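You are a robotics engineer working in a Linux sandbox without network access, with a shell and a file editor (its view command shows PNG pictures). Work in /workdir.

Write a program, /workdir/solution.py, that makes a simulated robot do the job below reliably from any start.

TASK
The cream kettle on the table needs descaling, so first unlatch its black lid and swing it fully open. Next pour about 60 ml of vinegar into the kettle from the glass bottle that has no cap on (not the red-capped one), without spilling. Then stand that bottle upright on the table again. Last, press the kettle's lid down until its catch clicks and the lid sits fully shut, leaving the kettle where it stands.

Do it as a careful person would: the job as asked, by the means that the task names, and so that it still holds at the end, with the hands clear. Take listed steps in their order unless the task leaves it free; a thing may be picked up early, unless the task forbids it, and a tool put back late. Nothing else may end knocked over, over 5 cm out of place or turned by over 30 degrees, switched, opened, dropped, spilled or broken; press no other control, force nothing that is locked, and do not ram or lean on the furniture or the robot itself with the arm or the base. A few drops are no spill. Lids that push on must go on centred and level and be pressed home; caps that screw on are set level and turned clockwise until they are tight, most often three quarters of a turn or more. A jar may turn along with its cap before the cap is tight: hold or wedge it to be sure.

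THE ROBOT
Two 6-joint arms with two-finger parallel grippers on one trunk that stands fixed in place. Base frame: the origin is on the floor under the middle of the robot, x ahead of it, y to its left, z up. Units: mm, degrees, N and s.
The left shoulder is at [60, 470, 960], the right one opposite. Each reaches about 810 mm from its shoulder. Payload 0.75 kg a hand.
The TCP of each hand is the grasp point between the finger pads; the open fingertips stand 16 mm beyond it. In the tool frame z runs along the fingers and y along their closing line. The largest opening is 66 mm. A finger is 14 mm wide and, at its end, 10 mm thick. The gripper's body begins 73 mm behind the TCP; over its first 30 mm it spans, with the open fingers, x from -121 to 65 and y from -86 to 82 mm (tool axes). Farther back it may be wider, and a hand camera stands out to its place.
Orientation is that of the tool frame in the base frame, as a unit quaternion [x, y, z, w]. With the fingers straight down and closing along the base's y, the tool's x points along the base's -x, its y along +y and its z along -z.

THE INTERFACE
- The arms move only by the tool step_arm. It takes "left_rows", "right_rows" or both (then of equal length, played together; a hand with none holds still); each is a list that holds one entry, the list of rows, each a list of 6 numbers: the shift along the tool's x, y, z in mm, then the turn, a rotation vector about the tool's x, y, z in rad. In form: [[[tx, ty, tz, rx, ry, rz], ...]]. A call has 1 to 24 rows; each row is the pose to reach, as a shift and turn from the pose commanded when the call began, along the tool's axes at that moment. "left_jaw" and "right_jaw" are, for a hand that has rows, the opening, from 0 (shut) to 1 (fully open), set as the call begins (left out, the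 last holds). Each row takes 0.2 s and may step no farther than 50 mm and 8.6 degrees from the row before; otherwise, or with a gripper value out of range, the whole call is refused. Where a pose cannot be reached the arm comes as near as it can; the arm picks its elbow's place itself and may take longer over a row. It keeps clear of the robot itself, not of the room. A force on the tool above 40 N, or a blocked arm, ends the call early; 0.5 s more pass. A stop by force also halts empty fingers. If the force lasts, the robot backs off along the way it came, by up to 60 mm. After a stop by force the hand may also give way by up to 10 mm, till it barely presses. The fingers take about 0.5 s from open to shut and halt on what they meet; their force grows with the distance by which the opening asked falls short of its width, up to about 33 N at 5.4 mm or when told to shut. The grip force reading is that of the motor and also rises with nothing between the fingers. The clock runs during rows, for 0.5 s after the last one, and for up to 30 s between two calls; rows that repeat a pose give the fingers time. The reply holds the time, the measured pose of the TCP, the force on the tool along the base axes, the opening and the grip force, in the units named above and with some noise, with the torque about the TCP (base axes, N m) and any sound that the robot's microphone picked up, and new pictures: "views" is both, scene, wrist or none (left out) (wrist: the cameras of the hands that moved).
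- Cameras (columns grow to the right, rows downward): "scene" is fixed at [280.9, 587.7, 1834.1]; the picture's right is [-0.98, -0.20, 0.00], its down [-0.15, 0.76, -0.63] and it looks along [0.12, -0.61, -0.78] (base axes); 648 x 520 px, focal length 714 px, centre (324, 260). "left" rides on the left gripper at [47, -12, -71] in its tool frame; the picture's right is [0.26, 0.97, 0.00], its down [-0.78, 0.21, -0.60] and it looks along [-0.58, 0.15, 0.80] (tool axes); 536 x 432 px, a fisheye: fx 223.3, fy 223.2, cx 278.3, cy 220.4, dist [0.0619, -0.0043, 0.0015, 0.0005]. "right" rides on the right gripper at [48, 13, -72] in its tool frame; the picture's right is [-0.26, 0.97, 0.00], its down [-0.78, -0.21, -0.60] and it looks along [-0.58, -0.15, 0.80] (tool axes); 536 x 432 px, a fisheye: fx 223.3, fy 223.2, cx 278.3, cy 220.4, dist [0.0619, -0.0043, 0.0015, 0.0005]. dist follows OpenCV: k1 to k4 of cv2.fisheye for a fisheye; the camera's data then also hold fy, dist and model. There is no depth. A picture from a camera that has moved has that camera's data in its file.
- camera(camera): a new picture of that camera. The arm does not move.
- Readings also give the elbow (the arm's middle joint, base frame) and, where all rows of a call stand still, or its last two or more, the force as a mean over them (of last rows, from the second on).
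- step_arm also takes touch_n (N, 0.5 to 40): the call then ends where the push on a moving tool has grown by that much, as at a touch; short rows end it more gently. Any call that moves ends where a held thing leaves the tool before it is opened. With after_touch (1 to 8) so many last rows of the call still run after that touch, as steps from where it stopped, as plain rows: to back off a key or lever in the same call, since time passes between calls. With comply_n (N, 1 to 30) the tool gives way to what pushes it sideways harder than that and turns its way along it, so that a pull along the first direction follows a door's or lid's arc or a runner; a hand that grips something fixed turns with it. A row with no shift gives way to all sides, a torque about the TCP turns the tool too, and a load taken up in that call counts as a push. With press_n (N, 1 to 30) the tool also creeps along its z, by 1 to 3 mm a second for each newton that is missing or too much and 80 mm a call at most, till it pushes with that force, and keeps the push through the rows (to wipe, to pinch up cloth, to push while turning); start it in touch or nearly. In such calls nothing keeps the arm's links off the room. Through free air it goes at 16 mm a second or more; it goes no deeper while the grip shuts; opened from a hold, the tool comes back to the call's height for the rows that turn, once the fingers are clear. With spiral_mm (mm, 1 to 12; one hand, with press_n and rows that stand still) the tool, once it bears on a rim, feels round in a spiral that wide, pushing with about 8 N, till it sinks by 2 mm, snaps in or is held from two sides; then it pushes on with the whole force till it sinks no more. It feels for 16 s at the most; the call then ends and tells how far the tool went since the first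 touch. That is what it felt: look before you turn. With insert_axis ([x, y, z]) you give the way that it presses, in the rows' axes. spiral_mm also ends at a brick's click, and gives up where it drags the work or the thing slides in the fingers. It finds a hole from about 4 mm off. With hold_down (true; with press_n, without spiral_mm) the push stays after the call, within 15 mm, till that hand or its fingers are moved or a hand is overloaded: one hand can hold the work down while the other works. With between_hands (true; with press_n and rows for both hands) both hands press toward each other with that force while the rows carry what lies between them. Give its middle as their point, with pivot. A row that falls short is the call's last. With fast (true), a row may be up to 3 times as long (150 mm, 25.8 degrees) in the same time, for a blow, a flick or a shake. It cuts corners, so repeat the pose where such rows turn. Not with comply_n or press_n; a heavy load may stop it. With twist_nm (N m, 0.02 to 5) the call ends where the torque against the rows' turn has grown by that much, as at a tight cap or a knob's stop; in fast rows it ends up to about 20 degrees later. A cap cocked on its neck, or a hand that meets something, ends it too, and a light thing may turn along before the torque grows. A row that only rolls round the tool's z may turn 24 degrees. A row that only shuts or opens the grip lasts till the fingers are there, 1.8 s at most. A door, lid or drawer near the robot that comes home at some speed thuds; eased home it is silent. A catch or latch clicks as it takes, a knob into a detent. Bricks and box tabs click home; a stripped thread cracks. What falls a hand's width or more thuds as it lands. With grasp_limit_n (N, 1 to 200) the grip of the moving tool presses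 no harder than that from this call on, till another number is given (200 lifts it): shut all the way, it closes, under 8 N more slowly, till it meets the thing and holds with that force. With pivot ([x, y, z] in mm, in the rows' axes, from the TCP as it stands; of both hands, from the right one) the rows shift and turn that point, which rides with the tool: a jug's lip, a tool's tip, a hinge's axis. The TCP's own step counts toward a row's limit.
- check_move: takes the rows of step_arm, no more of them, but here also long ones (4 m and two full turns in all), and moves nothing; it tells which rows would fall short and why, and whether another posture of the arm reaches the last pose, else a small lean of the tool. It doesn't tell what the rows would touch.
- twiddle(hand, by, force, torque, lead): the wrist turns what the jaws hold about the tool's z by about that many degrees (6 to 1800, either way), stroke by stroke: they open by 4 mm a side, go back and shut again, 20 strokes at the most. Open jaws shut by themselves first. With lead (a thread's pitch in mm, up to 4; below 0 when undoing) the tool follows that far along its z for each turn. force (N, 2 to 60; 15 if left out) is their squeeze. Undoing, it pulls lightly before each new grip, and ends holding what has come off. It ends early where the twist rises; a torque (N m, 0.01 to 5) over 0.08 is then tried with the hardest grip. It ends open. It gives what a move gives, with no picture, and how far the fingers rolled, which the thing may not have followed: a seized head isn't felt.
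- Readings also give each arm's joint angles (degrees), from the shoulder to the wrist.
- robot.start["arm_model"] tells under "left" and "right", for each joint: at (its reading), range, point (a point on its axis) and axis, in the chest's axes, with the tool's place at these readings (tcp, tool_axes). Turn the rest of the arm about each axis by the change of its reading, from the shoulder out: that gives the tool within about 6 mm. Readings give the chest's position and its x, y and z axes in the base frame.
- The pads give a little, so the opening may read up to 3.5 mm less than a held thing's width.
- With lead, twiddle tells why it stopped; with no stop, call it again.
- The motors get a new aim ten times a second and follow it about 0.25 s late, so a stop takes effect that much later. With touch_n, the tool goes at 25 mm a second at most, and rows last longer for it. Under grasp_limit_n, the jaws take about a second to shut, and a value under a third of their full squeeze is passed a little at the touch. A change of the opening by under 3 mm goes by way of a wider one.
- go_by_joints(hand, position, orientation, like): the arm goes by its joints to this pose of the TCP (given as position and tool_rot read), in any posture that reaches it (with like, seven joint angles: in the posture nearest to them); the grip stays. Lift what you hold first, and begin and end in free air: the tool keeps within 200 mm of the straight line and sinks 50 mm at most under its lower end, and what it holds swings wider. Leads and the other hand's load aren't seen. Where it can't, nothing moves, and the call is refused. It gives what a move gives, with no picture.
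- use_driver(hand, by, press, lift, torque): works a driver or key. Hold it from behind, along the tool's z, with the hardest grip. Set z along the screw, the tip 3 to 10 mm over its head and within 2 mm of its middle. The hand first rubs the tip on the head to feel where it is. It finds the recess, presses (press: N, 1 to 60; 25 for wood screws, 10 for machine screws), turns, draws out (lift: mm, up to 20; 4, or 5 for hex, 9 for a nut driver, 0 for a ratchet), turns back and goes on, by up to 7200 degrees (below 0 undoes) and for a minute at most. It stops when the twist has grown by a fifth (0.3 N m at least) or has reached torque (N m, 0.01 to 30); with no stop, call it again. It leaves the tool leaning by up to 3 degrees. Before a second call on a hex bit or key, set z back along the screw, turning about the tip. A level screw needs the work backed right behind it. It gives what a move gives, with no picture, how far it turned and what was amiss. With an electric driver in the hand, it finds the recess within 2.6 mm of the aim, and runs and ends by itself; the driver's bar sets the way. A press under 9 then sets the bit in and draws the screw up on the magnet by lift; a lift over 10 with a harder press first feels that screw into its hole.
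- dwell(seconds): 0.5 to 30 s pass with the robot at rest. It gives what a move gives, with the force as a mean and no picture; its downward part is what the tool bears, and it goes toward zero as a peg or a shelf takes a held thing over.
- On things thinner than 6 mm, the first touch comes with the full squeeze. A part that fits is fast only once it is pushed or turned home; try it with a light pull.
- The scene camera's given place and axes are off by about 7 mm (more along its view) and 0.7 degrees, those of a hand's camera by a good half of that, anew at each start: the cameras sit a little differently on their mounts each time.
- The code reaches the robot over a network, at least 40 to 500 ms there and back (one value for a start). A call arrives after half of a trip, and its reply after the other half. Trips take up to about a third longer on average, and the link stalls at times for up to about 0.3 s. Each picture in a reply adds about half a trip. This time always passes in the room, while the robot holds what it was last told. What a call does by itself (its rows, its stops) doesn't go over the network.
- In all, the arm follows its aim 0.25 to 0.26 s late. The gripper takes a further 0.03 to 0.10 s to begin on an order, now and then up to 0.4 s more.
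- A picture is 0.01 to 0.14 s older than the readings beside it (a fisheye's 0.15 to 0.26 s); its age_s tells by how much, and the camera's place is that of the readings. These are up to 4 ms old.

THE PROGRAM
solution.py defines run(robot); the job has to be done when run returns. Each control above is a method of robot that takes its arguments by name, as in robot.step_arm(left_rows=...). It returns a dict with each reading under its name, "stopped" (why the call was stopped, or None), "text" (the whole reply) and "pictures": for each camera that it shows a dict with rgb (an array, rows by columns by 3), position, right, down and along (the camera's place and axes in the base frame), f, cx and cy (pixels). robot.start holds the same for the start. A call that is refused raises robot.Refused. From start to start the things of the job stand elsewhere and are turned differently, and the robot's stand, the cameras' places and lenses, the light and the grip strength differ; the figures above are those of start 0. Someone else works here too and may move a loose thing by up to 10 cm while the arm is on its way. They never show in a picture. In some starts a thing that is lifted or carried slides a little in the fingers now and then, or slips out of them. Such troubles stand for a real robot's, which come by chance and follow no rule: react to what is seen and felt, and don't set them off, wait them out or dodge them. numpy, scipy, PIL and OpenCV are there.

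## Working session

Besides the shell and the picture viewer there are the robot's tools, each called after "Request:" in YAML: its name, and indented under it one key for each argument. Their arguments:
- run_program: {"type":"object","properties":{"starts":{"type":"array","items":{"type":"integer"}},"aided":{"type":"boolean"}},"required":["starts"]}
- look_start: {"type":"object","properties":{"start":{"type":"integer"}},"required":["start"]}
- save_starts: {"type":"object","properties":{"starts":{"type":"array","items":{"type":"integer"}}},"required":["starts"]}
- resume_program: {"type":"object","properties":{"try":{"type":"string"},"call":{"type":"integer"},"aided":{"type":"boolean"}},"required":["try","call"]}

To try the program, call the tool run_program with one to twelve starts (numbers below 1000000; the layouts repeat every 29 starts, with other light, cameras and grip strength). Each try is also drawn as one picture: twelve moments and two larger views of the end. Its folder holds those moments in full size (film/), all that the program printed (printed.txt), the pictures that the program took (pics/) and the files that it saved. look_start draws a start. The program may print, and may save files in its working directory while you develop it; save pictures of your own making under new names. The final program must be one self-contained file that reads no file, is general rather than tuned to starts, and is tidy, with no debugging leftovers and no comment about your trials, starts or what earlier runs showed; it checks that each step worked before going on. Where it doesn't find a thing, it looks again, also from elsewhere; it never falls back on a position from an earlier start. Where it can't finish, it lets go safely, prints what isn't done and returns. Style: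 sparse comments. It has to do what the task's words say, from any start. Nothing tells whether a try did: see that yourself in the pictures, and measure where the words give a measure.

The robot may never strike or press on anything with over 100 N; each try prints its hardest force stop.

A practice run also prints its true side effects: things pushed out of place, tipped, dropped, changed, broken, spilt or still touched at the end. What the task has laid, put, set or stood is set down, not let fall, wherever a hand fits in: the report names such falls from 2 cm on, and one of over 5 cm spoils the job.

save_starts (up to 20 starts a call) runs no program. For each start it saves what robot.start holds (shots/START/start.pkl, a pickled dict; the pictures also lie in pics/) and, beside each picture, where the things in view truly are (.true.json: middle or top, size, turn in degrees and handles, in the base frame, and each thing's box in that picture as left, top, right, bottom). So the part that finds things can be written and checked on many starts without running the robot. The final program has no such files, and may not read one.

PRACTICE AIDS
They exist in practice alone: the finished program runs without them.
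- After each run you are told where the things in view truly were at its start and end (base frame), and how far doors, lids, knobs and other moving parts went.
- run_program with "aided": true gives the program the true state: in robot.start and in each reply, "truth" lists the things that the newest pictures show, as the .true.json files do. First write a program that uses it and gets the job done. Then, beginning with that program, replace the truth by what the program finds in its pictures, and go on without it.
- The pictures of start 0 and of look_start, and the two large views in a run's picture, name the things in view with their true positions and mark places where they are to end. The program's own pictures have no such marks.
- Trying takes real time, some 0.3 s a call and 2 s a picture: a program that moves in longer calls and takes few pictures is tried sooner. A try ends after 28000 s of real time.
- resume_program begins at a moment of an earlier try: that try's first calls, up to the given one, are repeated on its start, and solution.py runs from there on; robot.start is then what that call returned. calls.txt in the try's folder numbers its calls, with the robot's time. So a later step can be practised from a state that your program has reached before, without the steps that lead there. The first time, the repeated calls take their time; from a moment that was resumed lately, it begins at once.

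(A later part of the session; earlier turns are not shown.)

```bash
cd /workdir; cat src/c_shapes.py src/f_world.py; cat work/dev.py
```

```text
# ---- The things, each in its own frame with the origin on the table ----

TABLE = 820.0
HINGE, KNOB, OPEN = np.array([58.0, 0, 199.0]), np.array([-14.5, 0, 220.5]), 82.0


def lid_frame(deg):
    return pose(p=HINGE) @ pose(turn(Y, deg)) @ pose(p=-HINGE)


def facing(E, eye):
    return np.sum(norm(E[:, :2]) * norm(eye - E[:, :3])[:, :2], 1)


class Kettle:
    """x points to the handle; the setting is the lid's angle."""
    name, contrast = 'kettle', 0.2
    wall = np.array([[16, 78.1], [30, 77.8], [60, 74.5], [100, 70.1], [140, 65.9], [170, 61.7], [190, 58.6]])
    dome = np.array([[199.3, 56.2], [204.5, 45], [207.6, 30], [208.8, 15]])
    handle = np.insert([[66, 179.4], [100.3, 177.4], [111, 175], [117.8, 169.2], [120.5, 160.1], [126, 77.4],
                        [124.7, 62.2], [118.4, 51.2], [107.1, 44.6], [84, 37.1]], 1, 0, axis=1)
    knob = np.array([-13.8, 0, 0])

    @classmethod
    def marks(cls, eye):
        """The black foot and the water gauge."""
        band, t, out = circle(78.4, 15.5, 44)
        z = np.linspace(39.3, 137.2, 7)
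        r = np.interp(z, *cls.wall.T) + 0.5
        gauge = []
        for s, end in ((-1, 33.3), (1, 143.2)):
            P = np.column_stack([np.sqrt(r * r - 12.2 ** 2), 0 * z + s * 12.2, z])
            gauge += [edges(P, norm(np.gradient(P, axis=0)), s * Y),
                      edges(*circle(np.interp(end, *cls.wall.T) + 0.5, end, 2, -5, 5)[:2], UP * s)]
        E = np.vstack([edges(band, t, UP - 0.3 * out), edges(circle(77.4, 0, 44)[0], t, 0.3 * out - UP),
                       moved(pose(turn(UP, -102.4)), np.vstack(gauge))])
        E[:, WEIGHT] *= facing(E, eye) > -0.05 - 0.1 * (E[:, 2] > 5)
        return E

    @classmethod
    def body(cls, eye, deg):
        sides = flanks(cls.wall, 14, eye, kind=ANY)
        sides[:, WEIGHT] *= (sides[:, 2] < 150) | (sides[:, 0] > -40)
        a = np.linspace(-180, 180, 181)
        r = np.interp(np.abs(a), [0, 3, 6, 12, 18, 26, 34, 42, 55], [80.1, 79, 76.2, 70, 64.9, 59.9, 58.1, 57.4, 58.9])
        rim = np.column_stack([-r * np.cos(np.radians(a)), r * np.sin(np.radians(a)), 189.8 + 0.187 * (r - 58.9)])
        lip = edges(*spaced(rim, 48), kind=ANY, weight=0.6)
        lip[:, WEIGHT] *= lip[:, 0] < (50 if deg > 10 else -36)
        return np.vstack([sides, tube(*spaced(cls.handle, 24), 11.1, eye), lip])

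    @classmethod
    def lid(cls, eye):
        """The plate and the knob, in the lid's frame."""
        top = flanks(cls.dome, 8, eye)
        top[:, WEIGHT] *= top[:, 0] > -39.9
        plate = np.vstack([tube(*circle(56.2, 196.5, 36, -135.2, 135.2)[:2], 2.8, eye), top,
                           tube(*spaced([[-39.9, -39.6, 196.5], [-39.9, 39.6, 196.5]], 9), 2.8, eye)])
        head = np.vstack([tube(*circle(7.2, 220.1, 14)[:2], 4.5, eye - cls.knob, kind=ANY),
                          flanks([[212, 5.2], [217, 5.2]], 2, eye - cls.knob)])
        return plate, moved(pose(p=cls.knob), head)

    @classmethod
    def outline(cls, eye, deg):
        L, marks = lid_frame(deg), cls.marks(eye)
        plate, head = cls.lid(apply(inv(L), eye))
        lid = np.vstack([plate, head])
        lid[:, 9:12] = np.cross(Y, lid[:, :3] - HINGE) * math.pi / 180
        E, heads = np.vstack([marks, cls.body(eye, deg), moved(L, lid)]), slice(-len(head), None)

        # Along each line of sight: drop the edges that are hidden, or black on black.
        start = E[:, :3] + 1.5 * norm(E[:, 6:9])
        start[:len(marks)] = marks[:, :3] + 2 * norm(marks[:, :3] * [1, 1, 0])
        t = np.r_[np.arange(-120, -10, 5), np.arange(-10, 10, 2), np.arange(10, 160, 5)]
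        Q = start[:, None] + t[:, None] * norm(eye - start)[:, None]
        cream = to_revolved(Q, np.vstack([[0, 76.4], cls.wall, [193, 57]])) < -0.5
        cream &= (Q[..., 2] < 150) | (np.hypot(Q[..., 0], Q[..., 1]) > 53)
        P = apply(inv(L), Q)
        black = (to_revolved(P, np.vstack([[193.7, 56.2], [196.5, 59], cls.dome])) < 0) & (P[..., 0] > -42.7)
        black |= to_polyline(Q, np.vstack([[55, 0, 180], cls.handle[1:-1], [72, 0, 38]])) < 10.1
        black |= to_polyline(Q, [HINGE - 15 * Y, HINGE + 15 * Y]) < 5
        cap = np.hypot(np.maximum(np.hypot(P[..., 0] - cls.knob[0], P[..., 1]) - 7.2, 0), P[..., 2] - 220.1) < 4.5
        behind = (black | cap)[:, t < 0] & (np.cumsum(cream[:, t < 0][:, ::-1], 1)[:, ::-1] == 0)
        behind[:len(marks)], behind[heads] = False, cap[heads, t < 0]
        E[heads, WEIGHT] *= np.where(black[heads].any(1), 0.5, 1)
        E[:, WEIGHT] *= ~(cream | black | cap)[:, t >= 0].any(1) & ~behind.any(1)
        return E


class Bottle:
    """The setting is the height of the vinegar; below zero, the vinegar is left out."""
    name, contrast, bore = 'bottle', 0.07, 26.9
    wall = [[4, 28.2], [103.6, 28.2], [120, 23.9], [135, 18.2], [150, 13.4], [160, 13.2]]

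    @classmethod
    def outline(cls, eye, level):
        sides = [flanks(cls.wall, 22, eye, kind=ANY, weight=0.7),
                 flanks([[168, 13.1], [181, 13.1]], 2, eye, kind=ANY, weight=0.7)]
        if eye[2] > 230:
            lip = edges(*circle(13.1, 183, 16)[:2], kind=DARK)
            ring = edges(*circle(15.4, 166.8, 20)[:2], kind=LIGHT, weight=1.5)
        else:
            lip = edges(*circle(13.1, 183, 16)[:2], kind=ANY, weight=0.4 if eye[2] < 90 else 1)
            ring = edges(*circle(17, 165, 28)[:2], kind=ANY, weight=2 if eye[2] < 90 else 1)
        foot = edges(*circle(27.3, 1.3, 24)[:2], kind=ANY, weight=0.7)
        surface = edges(*circle(cls.bore, level, 32))
        surface[:, 9:12] = UP
        ring[:, WEIGHT] *= facing(ring, eye) > -0.3
        foot[:, WEIGHT] *= facing(foot, eye) > 0
        surface[:, WEIGHT] *= level > 0 and norm(eye - UP * level)[2] > 0.15
        return np.vstack(sides + [lip, ring, foot, surface])


# ---- The hands ----

MOUNT = {side: pose(Rotation.from_matrix([[0.256 * k, -0.7758, -0.5769], [0.9667, 0.2054 * k, 0.1526 * k],
                                          [0, -0.5967, 0.8025]]).as_matrix(), [48.2, -12.7 * k, -72.5])
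         for side, k in (('left', 1), ('right', -1))}


def on_finger(s, opening, x, z, out=0.0):
    return [x, s * (opening / 2 + out + 0.085 * (16 - z)), z]


class Fingers:
    """The fingers' edges as the hand's own camera sees them; the setting is the opening."""
    contrast = 0.6

    @staticmethod
    def outline(eye, opening):
        parts = []
        for s in (-1, 1):
            pieces = [((-1.6, 16.1), (-22.9, -48), [-1, -s / 2, 0], 16), ((8.8, 16.1), (-1.6, 16.1), [0, -0.3 * s, 1], 3)]
            if s * eye[1] < 0:
                pieces += [((8.8, 16.1), (22.2, -30), [1, 0, 0.3], 12), ((4, -56), (16, -56), UP, 4)]
            else:
                pieces += [((8.8, 16.1), (22.2, -30, 5), [1, s / 2, 0.5], 12)]
            parts += [edges(*spaced([on_finger(s, opening, *a), on_finger(s, opening, *b)], n), bright)
                      for a, b, bright, n in pieces]
        return np.vstack(parts)


def hand_view(pic, tool, mount, opening):
    """A hand camera's picture, less what the fingers and the lens's border hide."""
    view = View(pic, tool, mount)
    free = cv2.circle(np.zeros_like(view.usable), tuple(int(c) for c in view.c), 262, 1, -1)
    shape = [(8.8, 16, 2), (22, -30, 8), (27, -40, 16), (30, -50, 22), (24, -72, 24), (-22, -72, 0), (-23, -48, 0), (-1.6, 16, 0)]
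    for s in (-1, 1):
        for deep in (0, 1):
            corners = [on_finger(s, opening, x, z, out * deep) for x, z, out in shape + shape[:1]]
            uv = view.pixels(apply(inv(mount), spaced(corners, 150)[0]))
            cv2.fillPoly(free, [uv.round().astype(np.int32)], 0)
    view.usable &= cv2.erode(free, np.ones((9, 9), np.uint8))
    return view


def fit_mount(side, pic, opening):
    """Where the camera truly sits on the hand, from the fingers in its picture."""
    fit = Fit(View(pic, MOUNT[side]), Fingers, np.eye(4), opening, [3, 2, 5, 0.35, 0.35, 0.35, 0, 0, 0, 0])
    return inv(fit.search(tries=2000).held)


# ---- Keeping clear ----

def block(lo, hi, step=20):
    axes = [np.linspace(a, b, math.ceil((b - a) / step) + 1) for a, b in zip(lo, hi)]
    P = np.stack(np.meshgrid(*axes, indexing='ij'), -1).reshape(-1, 3)
    return P[((P == lo) | (P == hi)).sum(1) > 1]


def balls(points, radius=0.0):
    return np.column_stack([points, np.broadcast_to(radius, len(points))])


def carried(T, S):
    return balls(apply(T, S[:, :3]), S[:, 3])


def finger_balls(opening):
    return balls([[3 + k * (5.2 + 0.3 * (16 - max(z, -40))), s * (opening / 2 + out * (6 + 0.3 * (16 - z))), z]
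                  for z in (16, 4, -10, -25, -40, -60) for k in (-1, 1) for s in (-1, 1) for out in (0, 1)])


PALM = balls(np.vstack([block((-30, -86, -103), (30, 86, -73)), block((30, -30, -100), (65, 30, -64)),
                        block((-121, -22, -125), (-75, 22, -76)), block((-75, -14, -135), (-30, 14, -100))]))
OPEN_FINGERS = finger_balls(66)
POT = np.array([[0, 79], [30, 79], [190, 60], [196, 60.0]])
DOME = np.array([[194, 59], [199, 58], [204.5, 45], [207.6, 30], [209, 15.0]])
GLASS = np.array([[0, 29], [105, 29], [150, 14], [183, 16.0]])
GLASS_BALLS = balls(np.outer([15, 45, 75, 100, 125, 150, 171], UP), [31, 31, 31, 30, 25, 16, 17])


def to_plate(P):
    return np.maximum(to_revolved(P, DOME), -43 - P[:, 0])


def limbs(side, q):
    """The tool's pose, and balls round the upper arm, the forearm and the wrist."""
    T, elbow, wrist = forward(side, q)
    chain = [np.linspace(SHOULDER[side], elbow, 6)[1:], np.linspace(elbow, wrist, 8)[1:],
             apply(T, [[0, 0, -165], [0, 0, -130]])]
    return T, balls(np.vstack(chain), 42.0)


def bare_arm(side, q):
    T, links = limbs(side, q)
    return np.vstack([links, carried(T, PALM[::3]), carried(T, OPEN_FINGERS[::3])])


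def between(S, others):
    return (cdist(S[:, :3], others[:, :3]) - S[:, 3:] - others[:, 3]).min()


def to_pot(P):
    handle = to_polyline(P, [[55, 0, 180], [108, 0, 177], [121, 0, 160], [126, 0, 65], [107, 0, 45], [75, 0, 37]]) - 13
    spout = to_polyline(P, [[-45, -25, 186], [-73, 0, 188], [-45, 25, 186]]) - 9
    switch = to_polyline(P, [[35, -66, 22], [56, -106, 22]]) - 18
    return np.min([to_revolved(P, POT), handle, spout, switch], 0)


class Thing:
    """place is where it stands; seen is where the readings of the arm that last looked put it."""

    def __init__(self, shape, setting):
        self.shape, self.setting = shape, setting
        self.place = self.seen = shift(2000, 0, TABLE)


class World:
    def __init__(self, lenses):
        self.kettle, self.bottle = Thing(Kettle, 0.0), Thing(Bottle, FULL)
        self.lenses, self.holder, self.load = lenses, None, None

    def room(self, S, lid=None, ignore=''):
        """The least distance from these balls to the table, the clutter at its back and the things."""
        P, far = S[:, :3], max(self.kettle.place[0, 3], self.bottle.place[0, 3]) + 130
        d = [P[:, 2] - TABLE - 15 * (P[:, 0] < 220), np.maximum(far - P[:, 0], P[:, 2] - TABLE - 130), P[:, 0] + 100]
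        if not self.holder and ignore != 'bottle':
            d.append(to_revolved(apply(inv(self.bottle.place), P), GLASS))
        d, P = np.min(d, 0), apply(inv(self.kettle.place), P)
        near = np.linalg.norm(P - [20, 0, 160], axis=1) < 260
        if near.any():
            on_lid = apply(inv(lid_frame(self.kettle.setting if lid is None else lid)), P[near])
            lid_parts = [to_plate(on_lid), np.linalg.norm(on_lid - KNOB, axis=1) - 12] if ignore != 'lid' else []
            d[near] = np.min([d[near], to_pot(P[near])] + lid_parts, 0)
        return (d - S[:, 3]).min()

    def whole_arm(self, side, q):
        load = [carried(forward(side, q)[0] @ self.load, GLASS_BALLS + [0, 0, 0, 10])] if self.holder == side else []
        return np.vstack([bare_arm(side, q)] + load)

    def arm_room(self, side, q, others=None, lid=None, fingers=True):
        """The room round an arm and its load."""
        T, links = limbs(side, q)
        palm = carried(T, PALM)
        S = [links, palm] + [carried(T, OPEN_FINGERS)] * fingers
        if self.holder == side:
            S.append(carried(T @ self.load, GLASS_BALLS))
        S, own = np.vstack(S), between(palm, links[:11]) + 15
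        return min(self.room(S, lid), own if own < 15 else 200, 200 if others is None else between(S, others) - 15)


import pickle, time
np.set_printoptions(suppress=True, linewidth=220)
LOG, SHOTS, CLOCK, FITS = [], [], [0], []
def trace(*a, quiet=False):
    quiet or _print('#%d %ds' % (len(LOG), CLOCK[0]), *a, file=_trace, flush=True)
_print, _trace = print, open('trace.txt', 'w')
def print(*a):
    trace(*a); _print(*a)
def truth(name):
    for _, _, r in LOG[::-1]:
        for t in r.get('truth') or []:
            if t['name'] == name:
                return t
    return {}
COL=[(0,0,255),(0,200,0),(255,0,255),(255,128,0)]
def show(fit, text='', level=None):
    if not fit: return
    if level: fit=copy.copy(fit); fit.setting0=level
    v=fit.view; E=moved(fit.in_camera(fit.x),fit.outline()); uv,n=v.project(E); ok=v.shows(uv)
    im=(255*(v.rgb[:,:,::-1]/255.)**.75).astype(np.uint8); lo=np.array([0,0]); uv,n,E=uv[ok],n[ok],E[ok]
    if len(uv):
        lo=np.maximum(uv.min(0)-15,0).astype(int); hi=np.minimum(uv.max(0)+15,im.shape[1::-1]).astype(int); im=im[lo[1]:hi[1],lo[0]:hi[0]]
    sc=400/max(im.shape[:2]); im=cv2.resize(im,None,fx=sc,fy=sc,interpolation=cv2.INTER_CUBIC)
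    for p,m,k in zip((uv-lo+.5)*sc-.5,n,E[:,KIND]):
        t=np.array([-m[1],m[0]])*2.2
        cv2.line(im,tuple(((p-t)*16).astype(int)),tuple(((p+t)*16).astype(int)),COL[int(k)],1,cv2.LINE_AA,4)
    im=cv2.copyMakeBorder(im,0,max(0,400-im.shape[0]),0,max(0,400-im.shape[1]),0)[:400,:400].copy()
    cv2.putText(im,'%d %s %.2f %.1f'%(len(LOG),text,fit.merit,fit.setting),(4,18),0,0.6,(0,0,255),2,cv2.LINE_AA)
    SHOTS.append(im); FITS.append(dict(call=len(LOG)-1, tag=text, shape=fit.shape.__name__, body=v.body, mount=v.mount, start=fit.start, setting0=fit.setting0, spread=fit.spread, x=fit.x, merit=fit.merit, usable=np.packbits(v.usable), fisheye=v.dist is not None))
    trace('FIT', text, fit.shape.__name__, 'merit %.2f share %.2f support %.0f' % (fit.merit, fit.share, fit.support), 'x', fit.x.round(1), 'setting %.1f' % fit.setting, 'lid', truth('kettle lid').get('now'), truth('kettle').get('centre'), truth('kettle').get('yaw'), truth('kettle').get('tilt'), truth('vinegar bottle').get('centre'), truth('vinegar bottle').get('tilt'))
class Spy:
    def __init__(self, robot):
        self.robot, self.start, self.Refused = robot, robot.start, robot.Refused
        LOG.append(('start', {}, robot.start))
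    def __getattr__(self, name):
        def call(**kw):
            r = getattr(self.robot, name)(**kw)
            LOG.append((name, kw, r)); CLOCK[0] = r.get('clock', CLOCK[0])
            if 'heard' in r['text']: trace('HEARD', [l for l in r['text'].split('\n') if 'heard' in l])
            return r
        return call
def true_tilt():
    t = truth('vinegar bottle')
    if not t: return None
    h = t['foot_top_z'][1] - t['foot_top_z'][0]
    a = np.arange(t['tilt'] - 0.5, t['tilt'] + 0.51, 0.05); r = np.radians(a)
    return t['tilt'], h, round(float(a[np.abs(183 * np.abs(np.cos(r)) + 82 * np.sin(r) - h).argmin()]), 2), t['centre']
def scene_level(v):
    f = max((find_bottle(v, lv) for lv in (55, 80)), key=merit)
    return f and max((Fit(v, Bottle, f.place, lv, SCENE_ERROR + [3, 3, 0, 3]).refine((3, 3, 2, 2)) for lv in range(20, 90, 3)), key=merit)
_run = run
def run(robot):
    try:
        robot = Spy(robot); _run(robot)
        v = View(robot.camera(camera='scene')['pictures']['scene']); f = scene_level(v); f0 = scene_level(View(robot.start['pictures']['scene'])); show(f, 'final'); f and trace('FINAL scene level %.1f (%.2f) from %.1f: %.0f ml' % (f.setting, f.merit, f0.setting, (f0.setting - f.setting) * ML_PER_MM))
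    finally:
        slim = lambda r: dict(r, pictures={c: dict(p, rgb=None) for c, p in (r.get('pictures') or {}).items()})
        pickle.dump(([(m, kw, slim(r)) for m, kw, r in LOG], FITS), open('log.pkl', 'wb'))
        for k in range(0, len(SHOTS), 20):
            ims = SHOTS[k:k + 20]; ims += [ims[0] * 0] * (-len(ims) % 5)
            cv2.imwrite('fits%d.jpg' % (k // 20), np.vstack([np.hstack(ims[i:i + 5]) for i in range(0, len(ims), 5)]))
```

```bash
cd /workdir; cat src/g_plan.py; cat work/s.sh work/p.sh work/keep.sh work/build.sh; ls; ls work
```

```text
# ---- Planning ----

REACH, SWING = 598.0, 84.0
KNOB_OPENING, KNOB_GRIP, GRIP_HEIGHT = 48.0, 12.0, 75.0


def leaned(side, T, reach=REACH):
    """The pose, turned about the fingertips as far as it takes to bring the wrist within reach."""
    tip, length = apply(T, [0, 0, 9]), HAND + 9
    way = SHOULDER[side] - tip
    allowed = (way @ way + length ** 2 - reach ** 2) / (2 * np.linalg.norm(way) * length)
    over = math.degrees(math.acos(np.clip(-T[:3, 2] @ norm(way), -1, 1)) - math.acos(np.clip(allowed, -1, 1)))
    return T if over <= 0 else pose(p=tip) @ pose(turn(np.cross(way, T[:3, 2]), over)) @ pose(p=-tip) @ T


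def tracks(side, path):
    """The ways in which an arm can follow a path, each with a cost for coming near its limits."""
    for q in postures(side, path[0], 2):
        qs = follow(side, path, q, 2, 45)
        if qs is not None:
            spare, bend = min((qs - LOW).min(), (HIGH - qs).min()), np.abs(qs[:, 4]).min()
            yield qs, max(0, 12 - spare) * 1.5 + max(0, 20 - bend) + np.abs(np.diff(qs, axis=0)).max() / 10


def cheapest(options, judge, enough=12):
    """Options come with a least cost; judge yields (further cost, plan) pairs. Returns (cost, plan) or None."""
    best, found = None, 0
    for cost, option in sorted(options, key=lambda o: o[0]):
        if best and (cost >= best[0] or found >= enough):
            break
        for more, plan in judge(option):
            found += 1
            if not best or cost + more < best[0]:
                best = cost + more, plan
    return best


def route(world, side, q0, q1, others, wanted=45.0):
    """Corners of a free way between two postures. A held bottle stays about upright."""
    ends = [(forward(side, q)[0], world.arm_room(side, q, others) - 3) for q in (q0, q1)]

    def free(corners, wanted):
        qs = timed(corners)
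        for i in np.argsort(np.abs(np.arange(len(qs)) - len(qs) / 2) % 4, kind='stable'):
            T = forward(side, qs[i])[0]
            if world.holder == side and (T @ world.load)[2, 2] < min(0.8, (ends[0][0] @ world.load)[2, 2] - 0.03):
                return False
            if world.arm_room(side, qs[i], others) < min([wanted] + [room + 0.2 * gap(T, E)[0] for E, room in ends]):
                return False
        return True

    def raised(q, mm):
        near = postures(side, leaned(side, shift(0, 0, mm) @ forward(side, q)[0], 580))
        return [nearest(near, q)] if near else []

    rng = np.random.default_rng(0)
    ways = [[q0, q1]] + [[q0] + raised(q0, a) + raised(q1, b) + [q1] for a in (0, 50, 100, 170) for b in (0, 50, 100, 170)]
    for _ in range(250):
        scatter = rng.uniform(0.3, 1.3) * np.array([18, 18, 22, 35, 30, 35])
        vias = [q0 + u * (q1 - q0) + rng.normal(size=6) * scatter - [0, 8, 0, 0, 0, 0]
                for u in np.sort(rng.uniform(size=rng.integers(1, 3)))]
        ways.append([q0] + [np.clip(q, LOW + [8, 8, 25, 8, 8, 8], HIGH - 8) for q in vias] + [q1])
    ways = sorted((way for way in ways if all(abs(q[4]) > 10 for q in way[1:-1])), key=lambda way: len(timed(way)))
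    for share in (1.0, 0.6):
        for corners in ways:
            if free(corners, wanted * share):
                return corners
    raise Trouble('no free way for the %s arm' % side)


def knob_grasp(azimuth, dip, roll):
    return pose(tool_axes(azimuth, dip, roll), KNOB) @ shift(-3, 0, -9)


def at_knob(side, K, grasp, lid, back=0.0, reach=REACH):
    return leaned(side, leaned(side, K @ lid_frame(lid) @ grasp, reach) @ shift(0, 0, -back), reach)


def plan_lid(world, start, avoid, choices=None):
    """Which arm takes the knob, and how: (cost, (side, (azimuth, dip, roll), postures from 80 mm short of it on))."""
    K, end = world.kettle.place, SWING if start < 40 else 0.0
    stages = [(start, 80), (start, 35)] + [(a, 0) for a in np.linspace(start, end, 8)] + [(end, 35), (end, 70)]
    fingers = finger_balls(26)
    options = []
    for side, how in choices or [(side, (azimuth, dip, roll)) for side in SHOULDER for azimuth in range(0, 360, 10)
                                 for dip in (15, 20, 25, 30, 40, 50, 60, 70, 80, 90) for roll in (0, 180)]:
        G = knob_grasp(*how)
        lean = max(gap(K @ lid_frame(a) @ G, at_knob(side, K, G, a, 0, REACH - 12))[1] for a in (0, SWING / 2, SWING))
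        if lean < 28:
            options.append((lean + max(0, 40 - how[1]) * 0.2 + 6 * (how[1] < 50 and how[2] == 0), (side, how)))

    def judge(option):
        side, G = option[0], knob_grasp(*option[1])
        path = [at_knob(side, K, G, lid, back, REACH - 12) for lid, back in stages]
        tried = sum(np.linalg.norm(path[0][:3, 3] - place) < 30 for place in avoid)
        for qs, cost in tracks(side, path):
            room = over_lid = 200
            for (lid, _), T, q in zip(stages, path, qs):
                room = min(room, world.arm_room(side, q, lid=lid, fingers=False),
                           world.room(carried(T, OPEN_FINGERS), lid, 'lid'))
                over_lid = min(over_lid, to_plate(apply(inv(K @ lid_frame(lid)) @ T, fingers[:, :3])).min())
                if room < 7 or over_lid < -3:
                    break
            else:
                cost += max(0, 20 - room) + 2 * max(0, 3 - over_lid) + np.ptp(qs[:, 3]) / 8
                yield cost + 12 * tried, (*option, qs)

    return cheapest(options, judge, 60)


def at_bottle(B, azimuth, back=0.0):
    return B @ pose(tool_axes(azimuth - bearing(B[:3, 0]), 12), [0, 0, GRIP_HEIGHT]) @ shift(-3, 0, 6 - back)


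def plan_pick(world, side):
    """(cost, (azimuth, posture 100 mm short of the bottle))."""
    B = world.bottle.place
    ahead = bearing(B[:3, 3] - SHOULDER[side])

    def judge(azimuth):
        path = [shift(0, 0, up) @ at_bottle(B, azimuth, back) for up, back in ((0, 100), (0, 65), (0, 30), (0, 0), (40, 0), (80, 0))]
        if all(leaned(side, T, REACH - 15) is T for T in path):
            for qs, cost in tracks(side, path):
                arms = [np.vstack([links, carried(T, PALM), carried(T, OPEN_FINGERS)]) for T, links in (limbs(side, q) for q in qs)]
                room = min(world.room(S, ignore='bottle') for S in arms)
                if room > 8:
                    yield cost + max(0, 30 - room) + abs(qs[3, 3]) / 20, (azimuth, qs[0])

    return cheapest([(abs(off) / 10, ahead + off) for off in range(-80, 81, 10)], judge, 40)


def pouring(K, load, how, tilt):
    """The tool's pose for a tilt of the bottle. It lies on that side of the kettle, at that height, spun so far."""
    side, spin, height = how
    own = load @ pose(turn(UP, bearing(inv(load)[:3, 2]) - spin))
    away = max(0.0, 1 - tilt / 70)
    middle = heading(side) * (20 + 183 - GRIP_HEIGHT + 35 * away) + UP * (height + 20 * away)
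    return K @ pose(turn(UP, side) @ turn(Y, -tilt), middle) @ shift(0, 0, -GRIP_HEIGHT) @ inv(own)


def plan_pour(world, side, like, avoid):
    """(cost, (how, postures from upright to tipped)); low pours from a level hand and a bent arm cost least."""
    K, load, tilts = world.kettle.place, world.load, (0, 15, 30, 45, 60, 75, 92)
    hand = np.vstack([PALM, OPEN_FINGERS, carried(load, GLASS_BALLS), balls([[0, 0, -130], [0, 0, -165], [0, 0, -200]], 42)])
    options = [(0.3 * (height - 240) + 0.5 * abs(abs(spin) - 90), (at, spin, height)) for at in range(0, 360, 10)
               for spin in (-120, -105, -90, -75, 75, 90, 105, 120) for height in range(240, 361, 10)]

    def judge(how):
        last = pouring(K, load, how, tilts[-1])
        if leaned(side, last, REACH - 15) is not last or world.room(carried(last, hand)) < 16:
            return
        path = [pouring(K, load, how, tilt) for tilt in tilts]
        if all(leaned(side, T, REACH - 15) is T for T in path):
            for qs, cost in tracks(side, path):
                room = min(min(world.arm_room(side, q) for q in qs), min(world.room(carried(T, hand)) for T in path))
                if room >= 16:
                    strain = max(0, 62 - qs[:, 2].min()) + np.abs(qs[0] - like).sum() / 150
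                    tried = sum(np.abs(qs[0] - q).max() < 25 for q in avoid)
                    yield cost + 0.8 * max(0, 24 - room) + strain + 20 * tried, (how, qs)

    return cheapest(options, judge, 80)


def plan_view(world, side, sights, frame, others, distance, elevation, azimuths, avoid, like=np.zeros(6)):
    """A posture from which a hand has a free line to the sights, and has them and the frame in its picture.
    The azimuths, from the sights to the camera, come with their costs; avoid lists hand places that saw badly."""
    frame, lens = np.vstack([sights, frame]), world.lenses[side]
    target = (frame.min(0) + frame.max(0)) / 2
    between_fingers = turn(X, -7 * np.sign(lens.mount[1, 3]))

    def judge(option):
        azimuth, rise, aside, roll = option
        R = tool_axes(azimuth + 180, rise, roll)
        eye = target - distance * R[:, 2]
        T = pose(R @ between_fingers @ turn(Y, aside), eye) @ shift(*-lens.mount[:3, 3])
        cut = 1 - lens.shows(lens.pixels(apply(inv(T @ lens.mount), frame))).mean()
        for q in postures(side, T, 6) if cut < 0.3 and leaned(side, T) is T else []:
            room = world.arm_room(side, q, others)
            if room > 35:
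                rays = np.linspace(sights, eye, 16)[2:-2].transpose(1, 0, 2)
                hidden = np.mean([min(world.room(balls(ray)), between(balls(ray), others) - 10) < 0 for ray in rays])
                strain = np.abs(q - like)[3::2].sum() / 60 + 0.5 * max(0, 15 - abs(q[4]))
                tried = sum(np.linalg.norm(T[:3, 3] - place) < 80 for place in avoid)
                yield 40 * (hidden + cut) + 0.3 * max(0, 55 - room) + strain + 12 * tried, q

    return cheapest([(cost + 0.3 * abs(off) + abs(aside - 11) / 10, (azimuth, elevation + off, aside, roll))
                     for cost, azimuth in azimuths for off in (-14, -7, 0, 7, 14) for aside in (1, 9, 17, 25)
                     for roll in (0, 90, 180, -90)], judge, 60)


def plan_lid_watch(world, side, watcher, qs, avoid):
    """A posture from which the other hand sees the kettle from the side while its lid swings."""
    K = world.kettle.place
    lids = np.vstack([apply(K @ lid_frame(lid), [[-35, 0, 199], [10, 0, 209]]) for lid in (0, 40, OPEN)])
    frame = apply(K, np.vstack([circle(100, -10, 8)[0], circle(80, 190, 6)[0], [[140, 0, 170], [50, 0, 320]]]))
    return plan_view(world, watcher, np.vstack([lids, apply(K, [[0, 0, 60]])]), frame,
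                     np.vstack([bare_arm(side, q) for q in qs[::2]]), 340, 24,
                     [(14 * (heading(azimuth) @ K[:3, 0]) ** 2, azimuth) for azimuth in range(0, 360, 15)], avoid)


def bottle_frame(B):
    """Points round a bottle, with room for its being elsewhere than read."""
    return apply(B, np.vstack([circle(55, -40, 6)[0], circle(55, 105, 6)[0], circle(35, 195, 6)[0]]))


def plan_overlook(world, side, azimuth, q, others, avoid):
    """A posture from which the hand that is to take the bottle looks down on it."""
    B = world.bottle.place
    return plan_view(world, side, apply(B, [[0, 0, 185]]), bottle_frame(B), others, 250, 46,
                     [(abs(off) / 15, azimuth + 180 + off) for off in range(-60, 61, 15)], avoid, q)


def plan_watch(world, side, watcher, how, qs, avoid):
    """A posture from which the other hand sees the bottle and the kettle together all through a pour."""
    K = world.kettle.place
    upright, tipped = (pouring(K, world.load, how, tilt) @ world.load for tilt in (0, 77))
    sights = np.vstack([apply(tipped, np.outer([20, 110, 140, 165, 183], UP)), apply(K, [[0, 0, 215]])])
    frame = np.vstack([bottle_frame(upright)[6::2], bottle_frame(tipped)[6:],
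                       apply(K, circle(60, 190, 6)[0]), apply(K @ lid_frame(OPEN), [KNOB, [-40, 0, 197]])])
    return plan_view(world, watcher, sights, frame, np.vstack([bare_arm(side, q) for q in qs[::2]]), 310, 28,
                     [(8 * abs(heading(azimuth) @ tipped[:3, 2]), azimuth) for azimuth in range(0, 360, 15)], avoid)


def plan_gauge(world, side, watcher, avoid):
    """(cost, (posture that holds the bottle up, posture from which the other hand looks at the vinegar))."""
    sign = 1 if side == 'right' else -1

    def judge(option):
        place, azimuth = option
        B = pose(turn(UP, azimuth - bearing(inv(world.load)[:3, 2])), place)
        T = B @ inv(world.load)
        for q in postures(side, T, 6) if leaned(side, T) is T else []:
            if world.arm_room(side, q) > 35 and abs(q[4]) > 12 and abs(q[3]) < 100:
                view = plan_view(world, watcher, apply(B, circle(12, 62, 4)[0]), bottle_frame(B), bare_arm(side, q),
                                 220, 35, [(abs(off - 15) / 6, azimuth + sign * off) for off in range(0, 61, 15)], avoid)
                if view:
                    yield view[0], (q, view[1])

    return cheapest([(abs(x - 400) / 40 + abs(y - 150) / 30 + abs(z - 160) / 40, (np.array([x, -sign * y, TABLE + z]), sign * azimuth))
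                     for x in (260, 330, 400, 470) for y in (90, 150, 210, 270) for z in (110, 160, 210, 260)
                     for azimuth in (35, 55, 75)], judge, 6)
#!/bin/bash
# one-screen summary per try of a run
for d in $(ls -d /workdir/runs/$1_start* | sort -t t -k3 -n); do echo "== $(basename $d)"
grep -E "Trouble|STOPPED|Traceback|Error|Not done|FINAL" $(ls $d/trace.txt 2>/dev/null || ls $d/printed.txt) | cut -c1-150
grep -E "lid plan|pour plan" $(ls $d/trace.txt 2>/dev/null || ls $d/printed.txt) | sed -e 's/^#[0-9]* [0-9]*s //; s/\([0-9]\.[0-9]\)[0-9]*/\1/g; s/  */ /g' | tr '\n' ';'; echo
grep -E "GAUGED|POURING" $(ls $d/trace.txt 2>/dev/null || ls $d/printed.txt) | sed -e 's/.*GAUGED \([0-9.]*\) mm, \([-0-9.]*\) ml.*/[\1mm \2ml]/; s/.*POURING [0-9.]* read \([0-9.]*\) true ([0-9]*, [0-9.]*, \([0-9.]*\),.*/\1(\2)/; s/.*POURING \([0-9.]*\) .*/\1/' | tr '\n' ' '; echo
done
#!/bin/bash
# compact view of a run's trace: p.sh RUN width from to [all]
d=/workdir/runs/$1; f=$(ls $d/trace.txt 2>/dev/null || ls $d/printed.txt)
awk -v a=${3:-0} -v b=${4:-9999} '/^#/{n=substr($1,2)+0} n>=a && n<=b' $f | { [ -n "$5" ] && cat || grep -v " run \(left\|right\) "; } | sed -e 's/share [0-9.]* //; s/  */ /g; s/\.0,/,/g; s/\.0\]/]/g; s/-0\. /0 /g; s/ 0\. / 0 /g; s/ 0\. / 0 /g' | cut -c1-${2:-200}
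#!/bin/bash
# keep a copy of each run's pictures outside runs/
mkdir -p /workdir/data; for d in /workdir/runs/*/; do n=$(basename $d); if [ -d $d/pics ] && [ ! -d /workdir/data/$n ]; then mkdir /workdir/data/$n; cp $d/pics/*.png /workdir/data/$n/; fi; done
#!/bin/bash
cd /workdir && cat src/[a-y]_*.py work/dev.py "$@" > solution.py && python3 -m py_compile solution.py && python3 -m pyflakes solution.py 2>/dev/null
__pycache__
data
pics
runs
shots
solution.py
src
src_old
start0
work
b0.png
b1.png
base.py
build.sh
bundle.py
cal_f.py
cal_f2.py
cal_f3.py
cal_f4.py
cal_k.py
dev.py
diag_pour.py
e1.py
e2.py
e3.py
e4.py
e5.py
e6.py
edge.py
fing.pkl
g1.py
g2.py
g3.py
k0.png
k1.png
k1.py
k2.py
k3.jpg
k3.py
k4.py
k5.py
k6.py
k7.py
keep.sh
kin.py
kmodel.py
kp.pkl
m0.png
m1.png
m2.png
m3.png
m4.png
m5.png
mont.py
o1.txt
o2.txt
p.sh
plot.py
s.sh
solid.py
solution_018.py
src_017
summ.py
t1.py
t2.py
t3.py
t4.py
t5.py
t6.py
t7.py
t_aim.py
t_hand.py
t_lay.py
t_lens.py
t_lid.py
t_lidw.py
t_plan.py
t_plan2.py
t_pour.py
t_pour2.py
t_slid.py
u2.py
util.py
v.png
v1.jpg
v1.py
v2.jpg
v2.png
v2.py
v3.jpg
v3.py
v4.jpg
v4.py
v5.py
v6.py
v7.py
view.py
x_fixed.py
x_speed.py
```

```bash
cd /workdir; ls runs | tail -8; work/p.sh 018_start8 230 0 75 all | head -120
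```

```text
017_start7
017_start8
018_start1
018_start10
018_start4
018_start8
019_start8
020_start8
#1 0s STEP locate
#2 0s FIT locate Kettle merit 0.61 support 105 x [-0.1 0.8 0.6 0.1 0.2 -0.2 0.1 -0.2 0 0 ] setting 0.0 lid -0.0 [429, 35, 918] -82.0 0 [469, -165, 911] 0
#2 0s FIT locate Bottle merit 0.71 support 80 x [-0.6 0.3 -1.6 0 0.1 -0.2 -0.2 -2.1 0 -1.1] setting 80.9 lid -0.0 [429, 35, 918] -82.0 0 [469, -165, 911] 0
#2 0s STEP open_lid
#2 0s lid plan 15.293149873744905 right (90, 20, 180)
#3 30s run left 19 at [ 533.9 268.9 1083. ] err [-0.5 1.7 4. ] q [ -2. 37. 58. -71. 102. 8.] trim [-0.1 0.2 0.1 -0.1 0 0.2] F [-22.3 2.4 -2.6] open 65.9
#5 39s run right 25 at [ 339.2 64.1 1068. ] err [-0.6 -2.6 -0.1] q [ 80. 34. 63. -71. 70. -90.] trim [0 0.2 -0.3 0 -0.1 0 ] F [ -4.3 -22.7 -3.3] open 48.2
#6 39s FIT sight Kettle merit 0.48 support 64 x [ 0.5 9.9 6.1 -4.9 1.4 -2.4 3.9 8. 0.2 0 ] setting -0.0 lid -0.0 [429, 35, 918] -82.0 0 [469, -165, 911] 0
#7 39s FIT sight Kettle merit 0.40 support 55 x [ 1.9 -1.1 2.9 -1.2 1.2 -3.8 -9.8 -4.8 0 0 ] setting -0.0 lid -0.0 [429, 35, 918] -82.0 0 [469, -165, 911] 0
#8 44s run right 2 at [ 361.4 74.8 1056.6] err [-1.5 1. 1.4] q [ 77. 37. 61. -70. 66. -88.] trim [-0.1 0.2 -0.2 0 -0.2 0.3] F [ -6. -23.2 -2.4] open 48.2
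#9 44s FIT track Kettle merit 0.40 support 51 x [-0.7 -1.2 -0.4 0 0 -0.2 0 0 0 0 ] setting -0.0 lid -0.0 [429, 35, 918] -82.0 0 [469, -165, 911] 0
#10 47s run right 3 at [ 383.2 77.4 1046.5] err [-1.6 0.8 -1. ] q [ 75. 39. 58. -70. 64. -88.] trim [-0.2 0.2 -0.3 0.1 -0.2 0.1] F [ -7.2 -22.4 -2.8] open 48.2
#11 48s run right 1 at [ 384.4 77.6 1048.8] err [-0.4 1. 1.3] q [ 75. 39. 58. -70. 64. -88.] trim [-0.2 0.2 -0.2 0.2 -0.1 0 ] F [ -6.3 -22.7 -1.9] open 48.2
#12 49s run right 1 at [ 385. 77.4 1049.3] err [0.2 0.8 1.8] q [ 75. 39. 58. -70. 64. -88.] trim [-0.2 0.1 0 0.2 -0.1 0.1] F [-2.4 -6. 1.5] open 48.2
#13 50s run right 1 at [ 385.3 76.8 1046.5] err [ 0.5 0.2 -1. ] q [ 75. 39. 58. -70. 63. -88.] trim [-0.2 0.1 -0.1 0.2 0 0.1] F [0.8 9.1 4.1] open 48.2
#14 50s FIT track Kettle merit 0.43 support 51 x [-1.1 -1.1 -0.1 -0.1 0 -0.3 0 0 0 0 ] setting -0.0 lid -0.0 [429, 35, 918] -82.0 0 [469, -165, 911] 0
#15 54s run right 3 at [ 404.9 77.4 1039.1] err [-0.7 -1.7 -1.3] q [ 73. 41. 56. -70. 62. -89.] trim [-0.2 0.2 -0.4 0.3 -0.1 0.1] F [ -7. -22.1 -1.9] open 48.2
#16 55s run right 1 at [ 405.6 78.7 1040.1] err [0 -0.4 -0.3] q [ 73. 41. 56. -70. 62. -89.] trim [-0.2 0.3 -0.5 0.3 -0.1 0 ] F [ -8.5 -23.5 -2.3] open 48.2
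#17 55s FIT track Kettle merit 0.39 support 41 x [-1. -0.6 -0.1 0.1 0.1 0 0 0 0 0 ] setting 0.0 lid -0.0 [429, 35, 918] -82.0 0 [469, -165, 911] 0
#19 62s run right 7 at [ 408. 73.3 1054.4] err [-0.3 0.4 -1.5] q [ 72. 36. 62. -71. 56. -76.] trim [-0.3 0.2 -0.5 0.3 -0.2 0.2] F [ 5.4 24.5 1.5] open 23.1
#20 62s FIT watch Kettle merit 0.50 support 70 x [ 0.2 0 0.1 -0.2 -0.5 -0.5 0 0 0 -3.3] setting 8.7 lid 9.9 [429, 35, 918] -82.0 0 [469, -165, 911] 0
#20 62s swung 12 seen 8.7 miss [-1. -0.7 -3.9] 23.1 9.9 [[429, 35, 918], -82, 0]
#21 66s run right 7 at [ 409. 64.6 1067.9] err [-1.3 1.3 -4.2] q [ 70. 32. 68. -74. 51. -62.] trim [-0.4 0 -0.4 0.3 -0.3 0.3] F [ 5.4 21.5 -0.7] open 23.1
#22 66s FIT watch Kettle merit 0.46 support 64 x [-0.5 0.6 1.2 -0.4 -0.5 0.2 0 0 0 -1.6] setting 22.4 lid 21.7 [428, 35, 918] -82.0 0 [469, -165, 911] 0
#22 66s swung 24 seen 22.4 miss [ 1.7 -2.4 -2.8] 23.1 21.7 [[428, 35, 918], -82, 0]
#23 69s run right 7 at [ 413.5 54.2 1080.4] err [-0.3 0.7 -4.8] q [ 69. 27. 75. -78. 45. -47.] trim [-0.4 -0.2 -0.4 0 -0.3 0.5] F [ 6.2 20.7 -1.5] open 23.1
#24 69s FIT watch Kettle merit 0.51 support 70 x [ 0.1 -1.3 -1.4 0.2 -0.1 -1.2 0 0 0 -0.7] setting 35.3 lid 33.9 [430, 36, 919] -82.0 1 [469, -165, 911] 0
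#24 69s swung 36 seen 35.3 miss [ 2.6 -0.3 -0.6] 23.1 33.9 [[430, 36, 919], -82, 1]
#25 73s run right 7 at [ 417.6 42. 1089.3] err [ 1.8 -0.1 -4.7] q [ 67. 24. 81. -86. 41. -29.] trim [-0.3 -0.5 -0.3 -0.2 -0.4 0.7] F [ 6. 19.8 -2.4] open 23.1
#26 73s FIT watch Kettle merit 0.51 support 67 x [ 0.4 -1.2 -1.4 0.4 0.2 -0.9 0 0 0 -1. ] setting 47.0 lid 45.2 [431, 36, 920] -81.0 1 [469, -165, 911] 0
#26 73s swung 48 seen 47.0 miss [1.3 2.8 0.6] 23.1 45.2 [[431, 36, 920], -81, 1]
#27 76s run right 7 at [ 417.6 27.5 1091.7] err [ 1.9 -0.5 -7. ] q [ 66. 20. 88. -98. 38. -6.] trim [-0.2 -0.6 -0.5 0 -0.2 0.5] F [ 7.3 18.7 -4.6] open 23.2
#28 76s FIT watch Kettle merit 0.48 support 62 x [ 0 0 -0.6 -0.6 0 0.2 0 0 0 -5.5] setting 54.5 lid 53.1 [431, 35, 918] -80.0 0 [469, -165, 911] 0
#28 76s swung 60 seen 54.5 miss [-4.6 1.2 -0.4] 23.2 53.1 [[431, 35, 918], -80, 0]
#29 79s run right 7 at [ 419.9 9.5 1094.2] err [ 2.1 0.9 -6.8] q [ 64. 18. 95. -110. 37. 17.] trim [0 -1. -0.5 -0.2 0 0.3] F [10.5 19.1 -7.6] open 23.2
#30 79s FIT watch Kettle merit 0.48 support 61 x [-0.3 0.3 0 -0.3 -0.5 -0.5 0 0 0 -4. ] setting 68.0 lid 65.7 [431, 35, 918] -80.0 0 [469, -165, 911] 0
#30 79s swung 72 seen 68.0 miss [-0.8 0.9 0.6] 23.2 65.7 [[431, 35, 918], -80, 0]
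#31 83s run right 7 at [ 421.9 -7.4 1093.5] err [ 2.2 0.4 -5.7] q [ 63. 16. 100. -122. 40. 39.] trim [ 0 -1.2 -0.4 -0.4 0.2 0.7] F [11.9 20. -9. ] open 23.2
#32 83s FIT watch Kettle merit 0.49 support 66 x [-1.8 0.9 1.3 -0.1 -0.3 0.9 0 0 0 -1.6] setting 80.4 lid 76.3 [430, 33, 918] -81.0 0 [469, -165, 911] 0
#32 83s swung 84 seen 80.4 miss [ 5.3 -0.6 -1. ] 23.2 76.3 [[430, 33, 918], -81, 0]
#34 88s run right 3 at [ 391. -28.6 1105.7] err [ 1.5 -1.6 -0.3] q [ 66. 10. 107. -121. 44. 40.] trim [ 0.1 -1.2 -0.4 -0.5 0.2 0.5] F [11.3 18.1 -8.4] open 48.6
#35 89s run right 3 at [ 361.1 -45.7 1104.5] err [ 0.6 0 -1.6] q [ 69. 5. 114. -120. 47. 40.] trim [ 0.2 -1.3 -0.5 -0.3 0.2 0.5] F [10.6 17.6 -7.7] open 48.6
#36 89s FIT watch Kettle merit 0.15 support 19 x [-1.9 -2.4 -0.1 0.3 0.2 -0.2 0 0 0 0.5] setting 0.5 lid 81.8 [398, -2, 918] -113.0 0 [469, -165, 911] 0
#36 89s Trouble: the left hand cannot see the lid
#36 89s STEP recover
#38 98s run right 22 at [ 295.9 -469.7 1165.4] err [-4.9 -0.2 7.1] q [ 0 -21. 90. 0 109. 0.] trim [ 0.1 -0.6 -0.3 -0.2 0.1 0.4] F [ 2. 2.3 -9.3] open 47.9
#39 103s run left 19 at [ 301.7 468.7 1156.4] err [ 0.9 -1. -2. ] q [ 0 -19. 91. 0 109. 0.] trim [-0.2 0.1 0 0.2 0 -0.1] F [ 9.7 -1.8 6.4] open 65.9
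#39 103s STEP locate
#40 103s FIT locate Kettle merit 0.32 support 63 x [-0.1 -1.1 -4.3 0.4 -0.1 0.2 0 -0.1 7.4 0 ] setting -0.0 lid 81.7 [432, -412, 932] -156.0 9 [433, -502, 911] 0
#40 103s FIT locate Bottle merit 0.47 support 53 x [-0.2 0.3 0.1 0 0.1 -0.1 -0.1 -0.7 0 -2.1] setting 79.9 lid 81.7 [432, -412, 932] -156.0 9 [433, -502, 911] 0
#41 124s run left 11 at [ 299.4 328.3 1238.2] err [-0.6 -1.7 -1.8] q [-29. -22. 80. -2. 98. 5.] trim [ 0.2 0.1 -0.1 -0.1 0 0.1] F [ 2.6 -1.8 0 ] open 65.9
#42 124s FIT locate Kettle merit 0.20 support 15 x [ 0.1 -0.1 0.5 -1.3 -0.4 0.6 0 0 0 0 ] setting 82.0 lid 81.7 [434, -412, 932] -156.0 9 [433, -502, 911] 0
#43 142s run left 11 at [ 299.9 469.6 1160.2] err [-0.9 -0.1 1.8] q [ 0 -20. 91. 0 109. 0.] trim [ 0 0.2 -0.1 0.1 0 -0.1] F [ 2.1 -1.6 4.4] open 65.9
#44 145s run right 11 at [ 298.2 -331.1 1243.1] err [-1.8 -1.1 3.1] q [ 29. -23. 80. 2. 98. -5.] trim [0 -0.4 -0.2 0.1 0 0.2] F [ 2.7 0.2 -4.3] open 47.9
#45 145s FIT locate Kettle merit 0.42 support 93 x [26.9 23.8 30.4 5.2 -2.4 -5.8 5.7 -3.3 -2.1 0 ] setting 82.0 lid 81.7 [435, -412, 931] -156.0 8 [433, -502, 911] 0
#46 168s run right 11 at [ 297.8 -470.1 1163.4] err [-3. -0.6 5.1] q [ 0 -20. 90. 0 109. 0.] trim [-0.1 -0.1 0 0.2 -0.2 0.2] F [0.2 1. 4.7] open 47.9
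#46 168s STEP take_bottle
#47 173s run right 18 at [ 405. -574.8 1047.6] err [0.3 0.3 4.2] q [ -34. 6. 92. 33. 95. -104.] trim [0 0.2 0 0 -0.1 0 ] F [ 1.6 -1.2 6.8] open 66.0
#48 173s FIT sight Bottle merit 0.61 support 68 x [-0.8 1.1 3.9 -0.4 0.5 0 1. -9.7 0 0 ] setting 82.0 lid 81.7 [437, -412, 931] -156.0 8 [433, -502, 911] 0
#49 177s run right 9 at [ 398.3 -586.4 919.1] err [0.8 0.2 1.6] q [ -49. 29. 111. 64. 95. -144.] trim [-0.1 0.4 0.1 0.1 -0.1 -0.2] F [ 2. -3.4 4.6] open 66.0
#50 177s FIT track Bottle merit 0.65 support 56 x [-4.7 -0.2 7.1 0.3 -1.5 -1.5 0 0 0 0 ] setting 82.0 lid 81.7 [437, -412, 931] -156.0 8 [433, -502, 911] 0
#51 179s run right 2 at [ 411.7 -561.3 909.4] err [-0.3 -0.3 1.3] q [ -45. 29. 114. 66. 91. -144.] trim [-0.1 0.4 0.1 0 -0.2 -0.1] F [ 1.5 -3.8 5.1] open 66.0
#52 179s FIT track Bottle merit 0.66 support 57 x [ 1.4 -1. -0.4 0.1 -0.4 0.2 0 0 0 0 ] setting 82.0 lid 81.7 [438, -412, 931] -156.0 8 [433, -502, 911] 0
#53 181s run right 2 at [ 425. -533.9 901.7] err [ 1.4 -0.5 -0.8] q [ -40. 29. 116. 70. 88. -145.] trim [-0.1 0.3 0.3 -0.1 -0.2 -0.1] F [ 7.1 -8. -4. ] open 66.0
#54 181s FIT track Bottle merit 0.64 support 55 x [ 1.2 -0.8 0.3 0.1 -0.2 -0.3 0 0 0 0 ] setting 82.0 lid 81.7 [438, -412, 931] -156.0 8 [433, -502, 911] 0
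#55 184s run right 3 at [ 434.3 -506.9 895.1] err [-0.8 -0.3 -1.6] q [ -36. 29. 118. 73. 85. -146.] trim [0 0.2 0.2 0 -0.1 -0.2] F [ 9.1 -9.2 -9. ] open 66.0
#56 185s run right 1 at [ 434.9 -506.2 895.5] err [-0.2 0.4 -1.2] q [ -36. 29. 118. 73. 84. -146.] trim [-0.1 0.2 0.2 0 0 -0.2] F [ 3.3 -2.8 -8. ] open 66.0
#57 185s FIT track Bottle merit 0.55 support 44 x [ 0.9 -1.3 -0.2 0 0.4 -0.2 0 0 0 0 ] setting 82.0 lid 81.7 [438, -412, 931] -156.0 8 [433, -502, 911] 0
#58 187s run right 1 at [ 434.9 -505.7 897.8] err [ 0.8 -0.1 0.2] q [ -36. 29. 118. 74. 85. -146.] trim [-0.1 0.1 0.3 0 -0.1 -0.2] F [ 8.7 -6. -10.1] open 66.0
#60 189s FIT load Bottle merit 0.59 support 46 x [-1.2 0 0 0 0.4 0 0 0 0 0 ] setting -1.0 lid 81.7 [438, -412, 931] -156.0 8 [432, -501, 912] 0
#61 193s run right 9 at [ 433.1 -504.5 966.5] err [-1.2 1. -1.7] q [ -36. 18. 117. 73. 88. -135.] trim [-0.1 -0.4 0 0.1 -0.1 -0.1] F [ -0.6 1.3 -13.1] open 57.3
#62 193s FIT load Bottle merit 0.61 support 48 x [ 0 0 0 0 0 0 0 0 0 0.] setting -1.0 lid 81.7 [438, -412, 931] -156.0 8 [430, -501, 978] 1
#62 193s slid [0 0 -0.1 0 0.2 0 ] in all [0 0 0 0 0 0.] 57.3
#62 193s STEP gauge
#62 193s Trouble: no free way for the right arm
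#62 193s STEP recover
#63 200s STEP locate
#64 200s FIT locate Kettle merit 0.33 support 73 x [ 1.7 -0.1 1.7 0.1 -0.2 0.6 0.6 0.9 4.2 0 ] setting 82.0 lid 81.6 [439, -413, 931] -155.0 8 [431, -502, 980] 1
#65 223s run left 11 at [ 301.5 329.2 1237.8] err [ 1.5 -0.8 -2.2] q [-28. -22. 80. -3. 98. 6.] trim [ 0.1 0 -0.1 -0.1 0 0 ] F [ 1.4 0.9 -6.6] open 65.9
#66 223s FIT locate Kettle merit 0.17 support 26 x [ 1. 0.2 4.3 0 0.5 0.3 -0.2 0.1 0.6 0 ] setting 0.0 lid 81.7 [440, -414, 930] -155.0 8 [431, -502, 983] 1
#67 240s run left 11 at [ 300.1 470.2 1158.8] err [-0.7 0.5 0.4] q [ 0 -20. 91. 0 109. -0.] trim [0 0.2 -0.2 0 0.1 -0.1] F [ 0.7 -1.4 4. ] open 65.9
#68 240s FIT locate Kettle merit 0.37 support 82 x [ 0.6 0.1 1. 0.1 -0.6 0.8 0.2 0.3 0 0 ] setting 82.0 lid 81.7 [440, -414, 930] -155.0 8 [430, -501, 985] 1
#68 240s STEP gauge
#68 240s Trouble: no free way for the right arm
#68 240s STEP recover
#69 260s STEP locate
#70 260s FIT locate Kettle merit 0.37 support 83 x [ 0.7 0.2 0.6 0.1 -0.6 0.8 0.3 0.3 0 0 ] setting 82.0 lid 81.7 [440, -414, 930] -155.0 8 [430, -501, 986] 2
#70 260s STEP gauge
#70 260s Trouble: no free way for the right arm
#70 260s STEP recover
#71 279s STEP locate
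#72 279s FIT locate Kettle merit 0.37 support 84 x [ 0.7 0.1 0.7 0.1 -0.6 0.8 0.3 0.3 -0.1 0 ] setting 82.0 lid 81.7 [440, -414, 930] -155.0 8 [430, -501, 986] 2
#72 279s STEP gauge
#72 279s Trouble: no free way for the right arm
#72 279s STEP recover
#73 300s STEP locate
#74 300s FIT locate Kettle merit 0.37 support 84 x [ 0.7 0.2 0.7 0.1 -0.6 0.8 0.3 0.3 -0.1 0 ] setting 82.0 lid 81.7 [440, -414, 930] -155.0 8 [430, -501, 987] 2
#74 300s STEP gauge
#74 300s Trouble: no free way for the right arm
#74 300s STEP recover
#75 326s STEP locate
```

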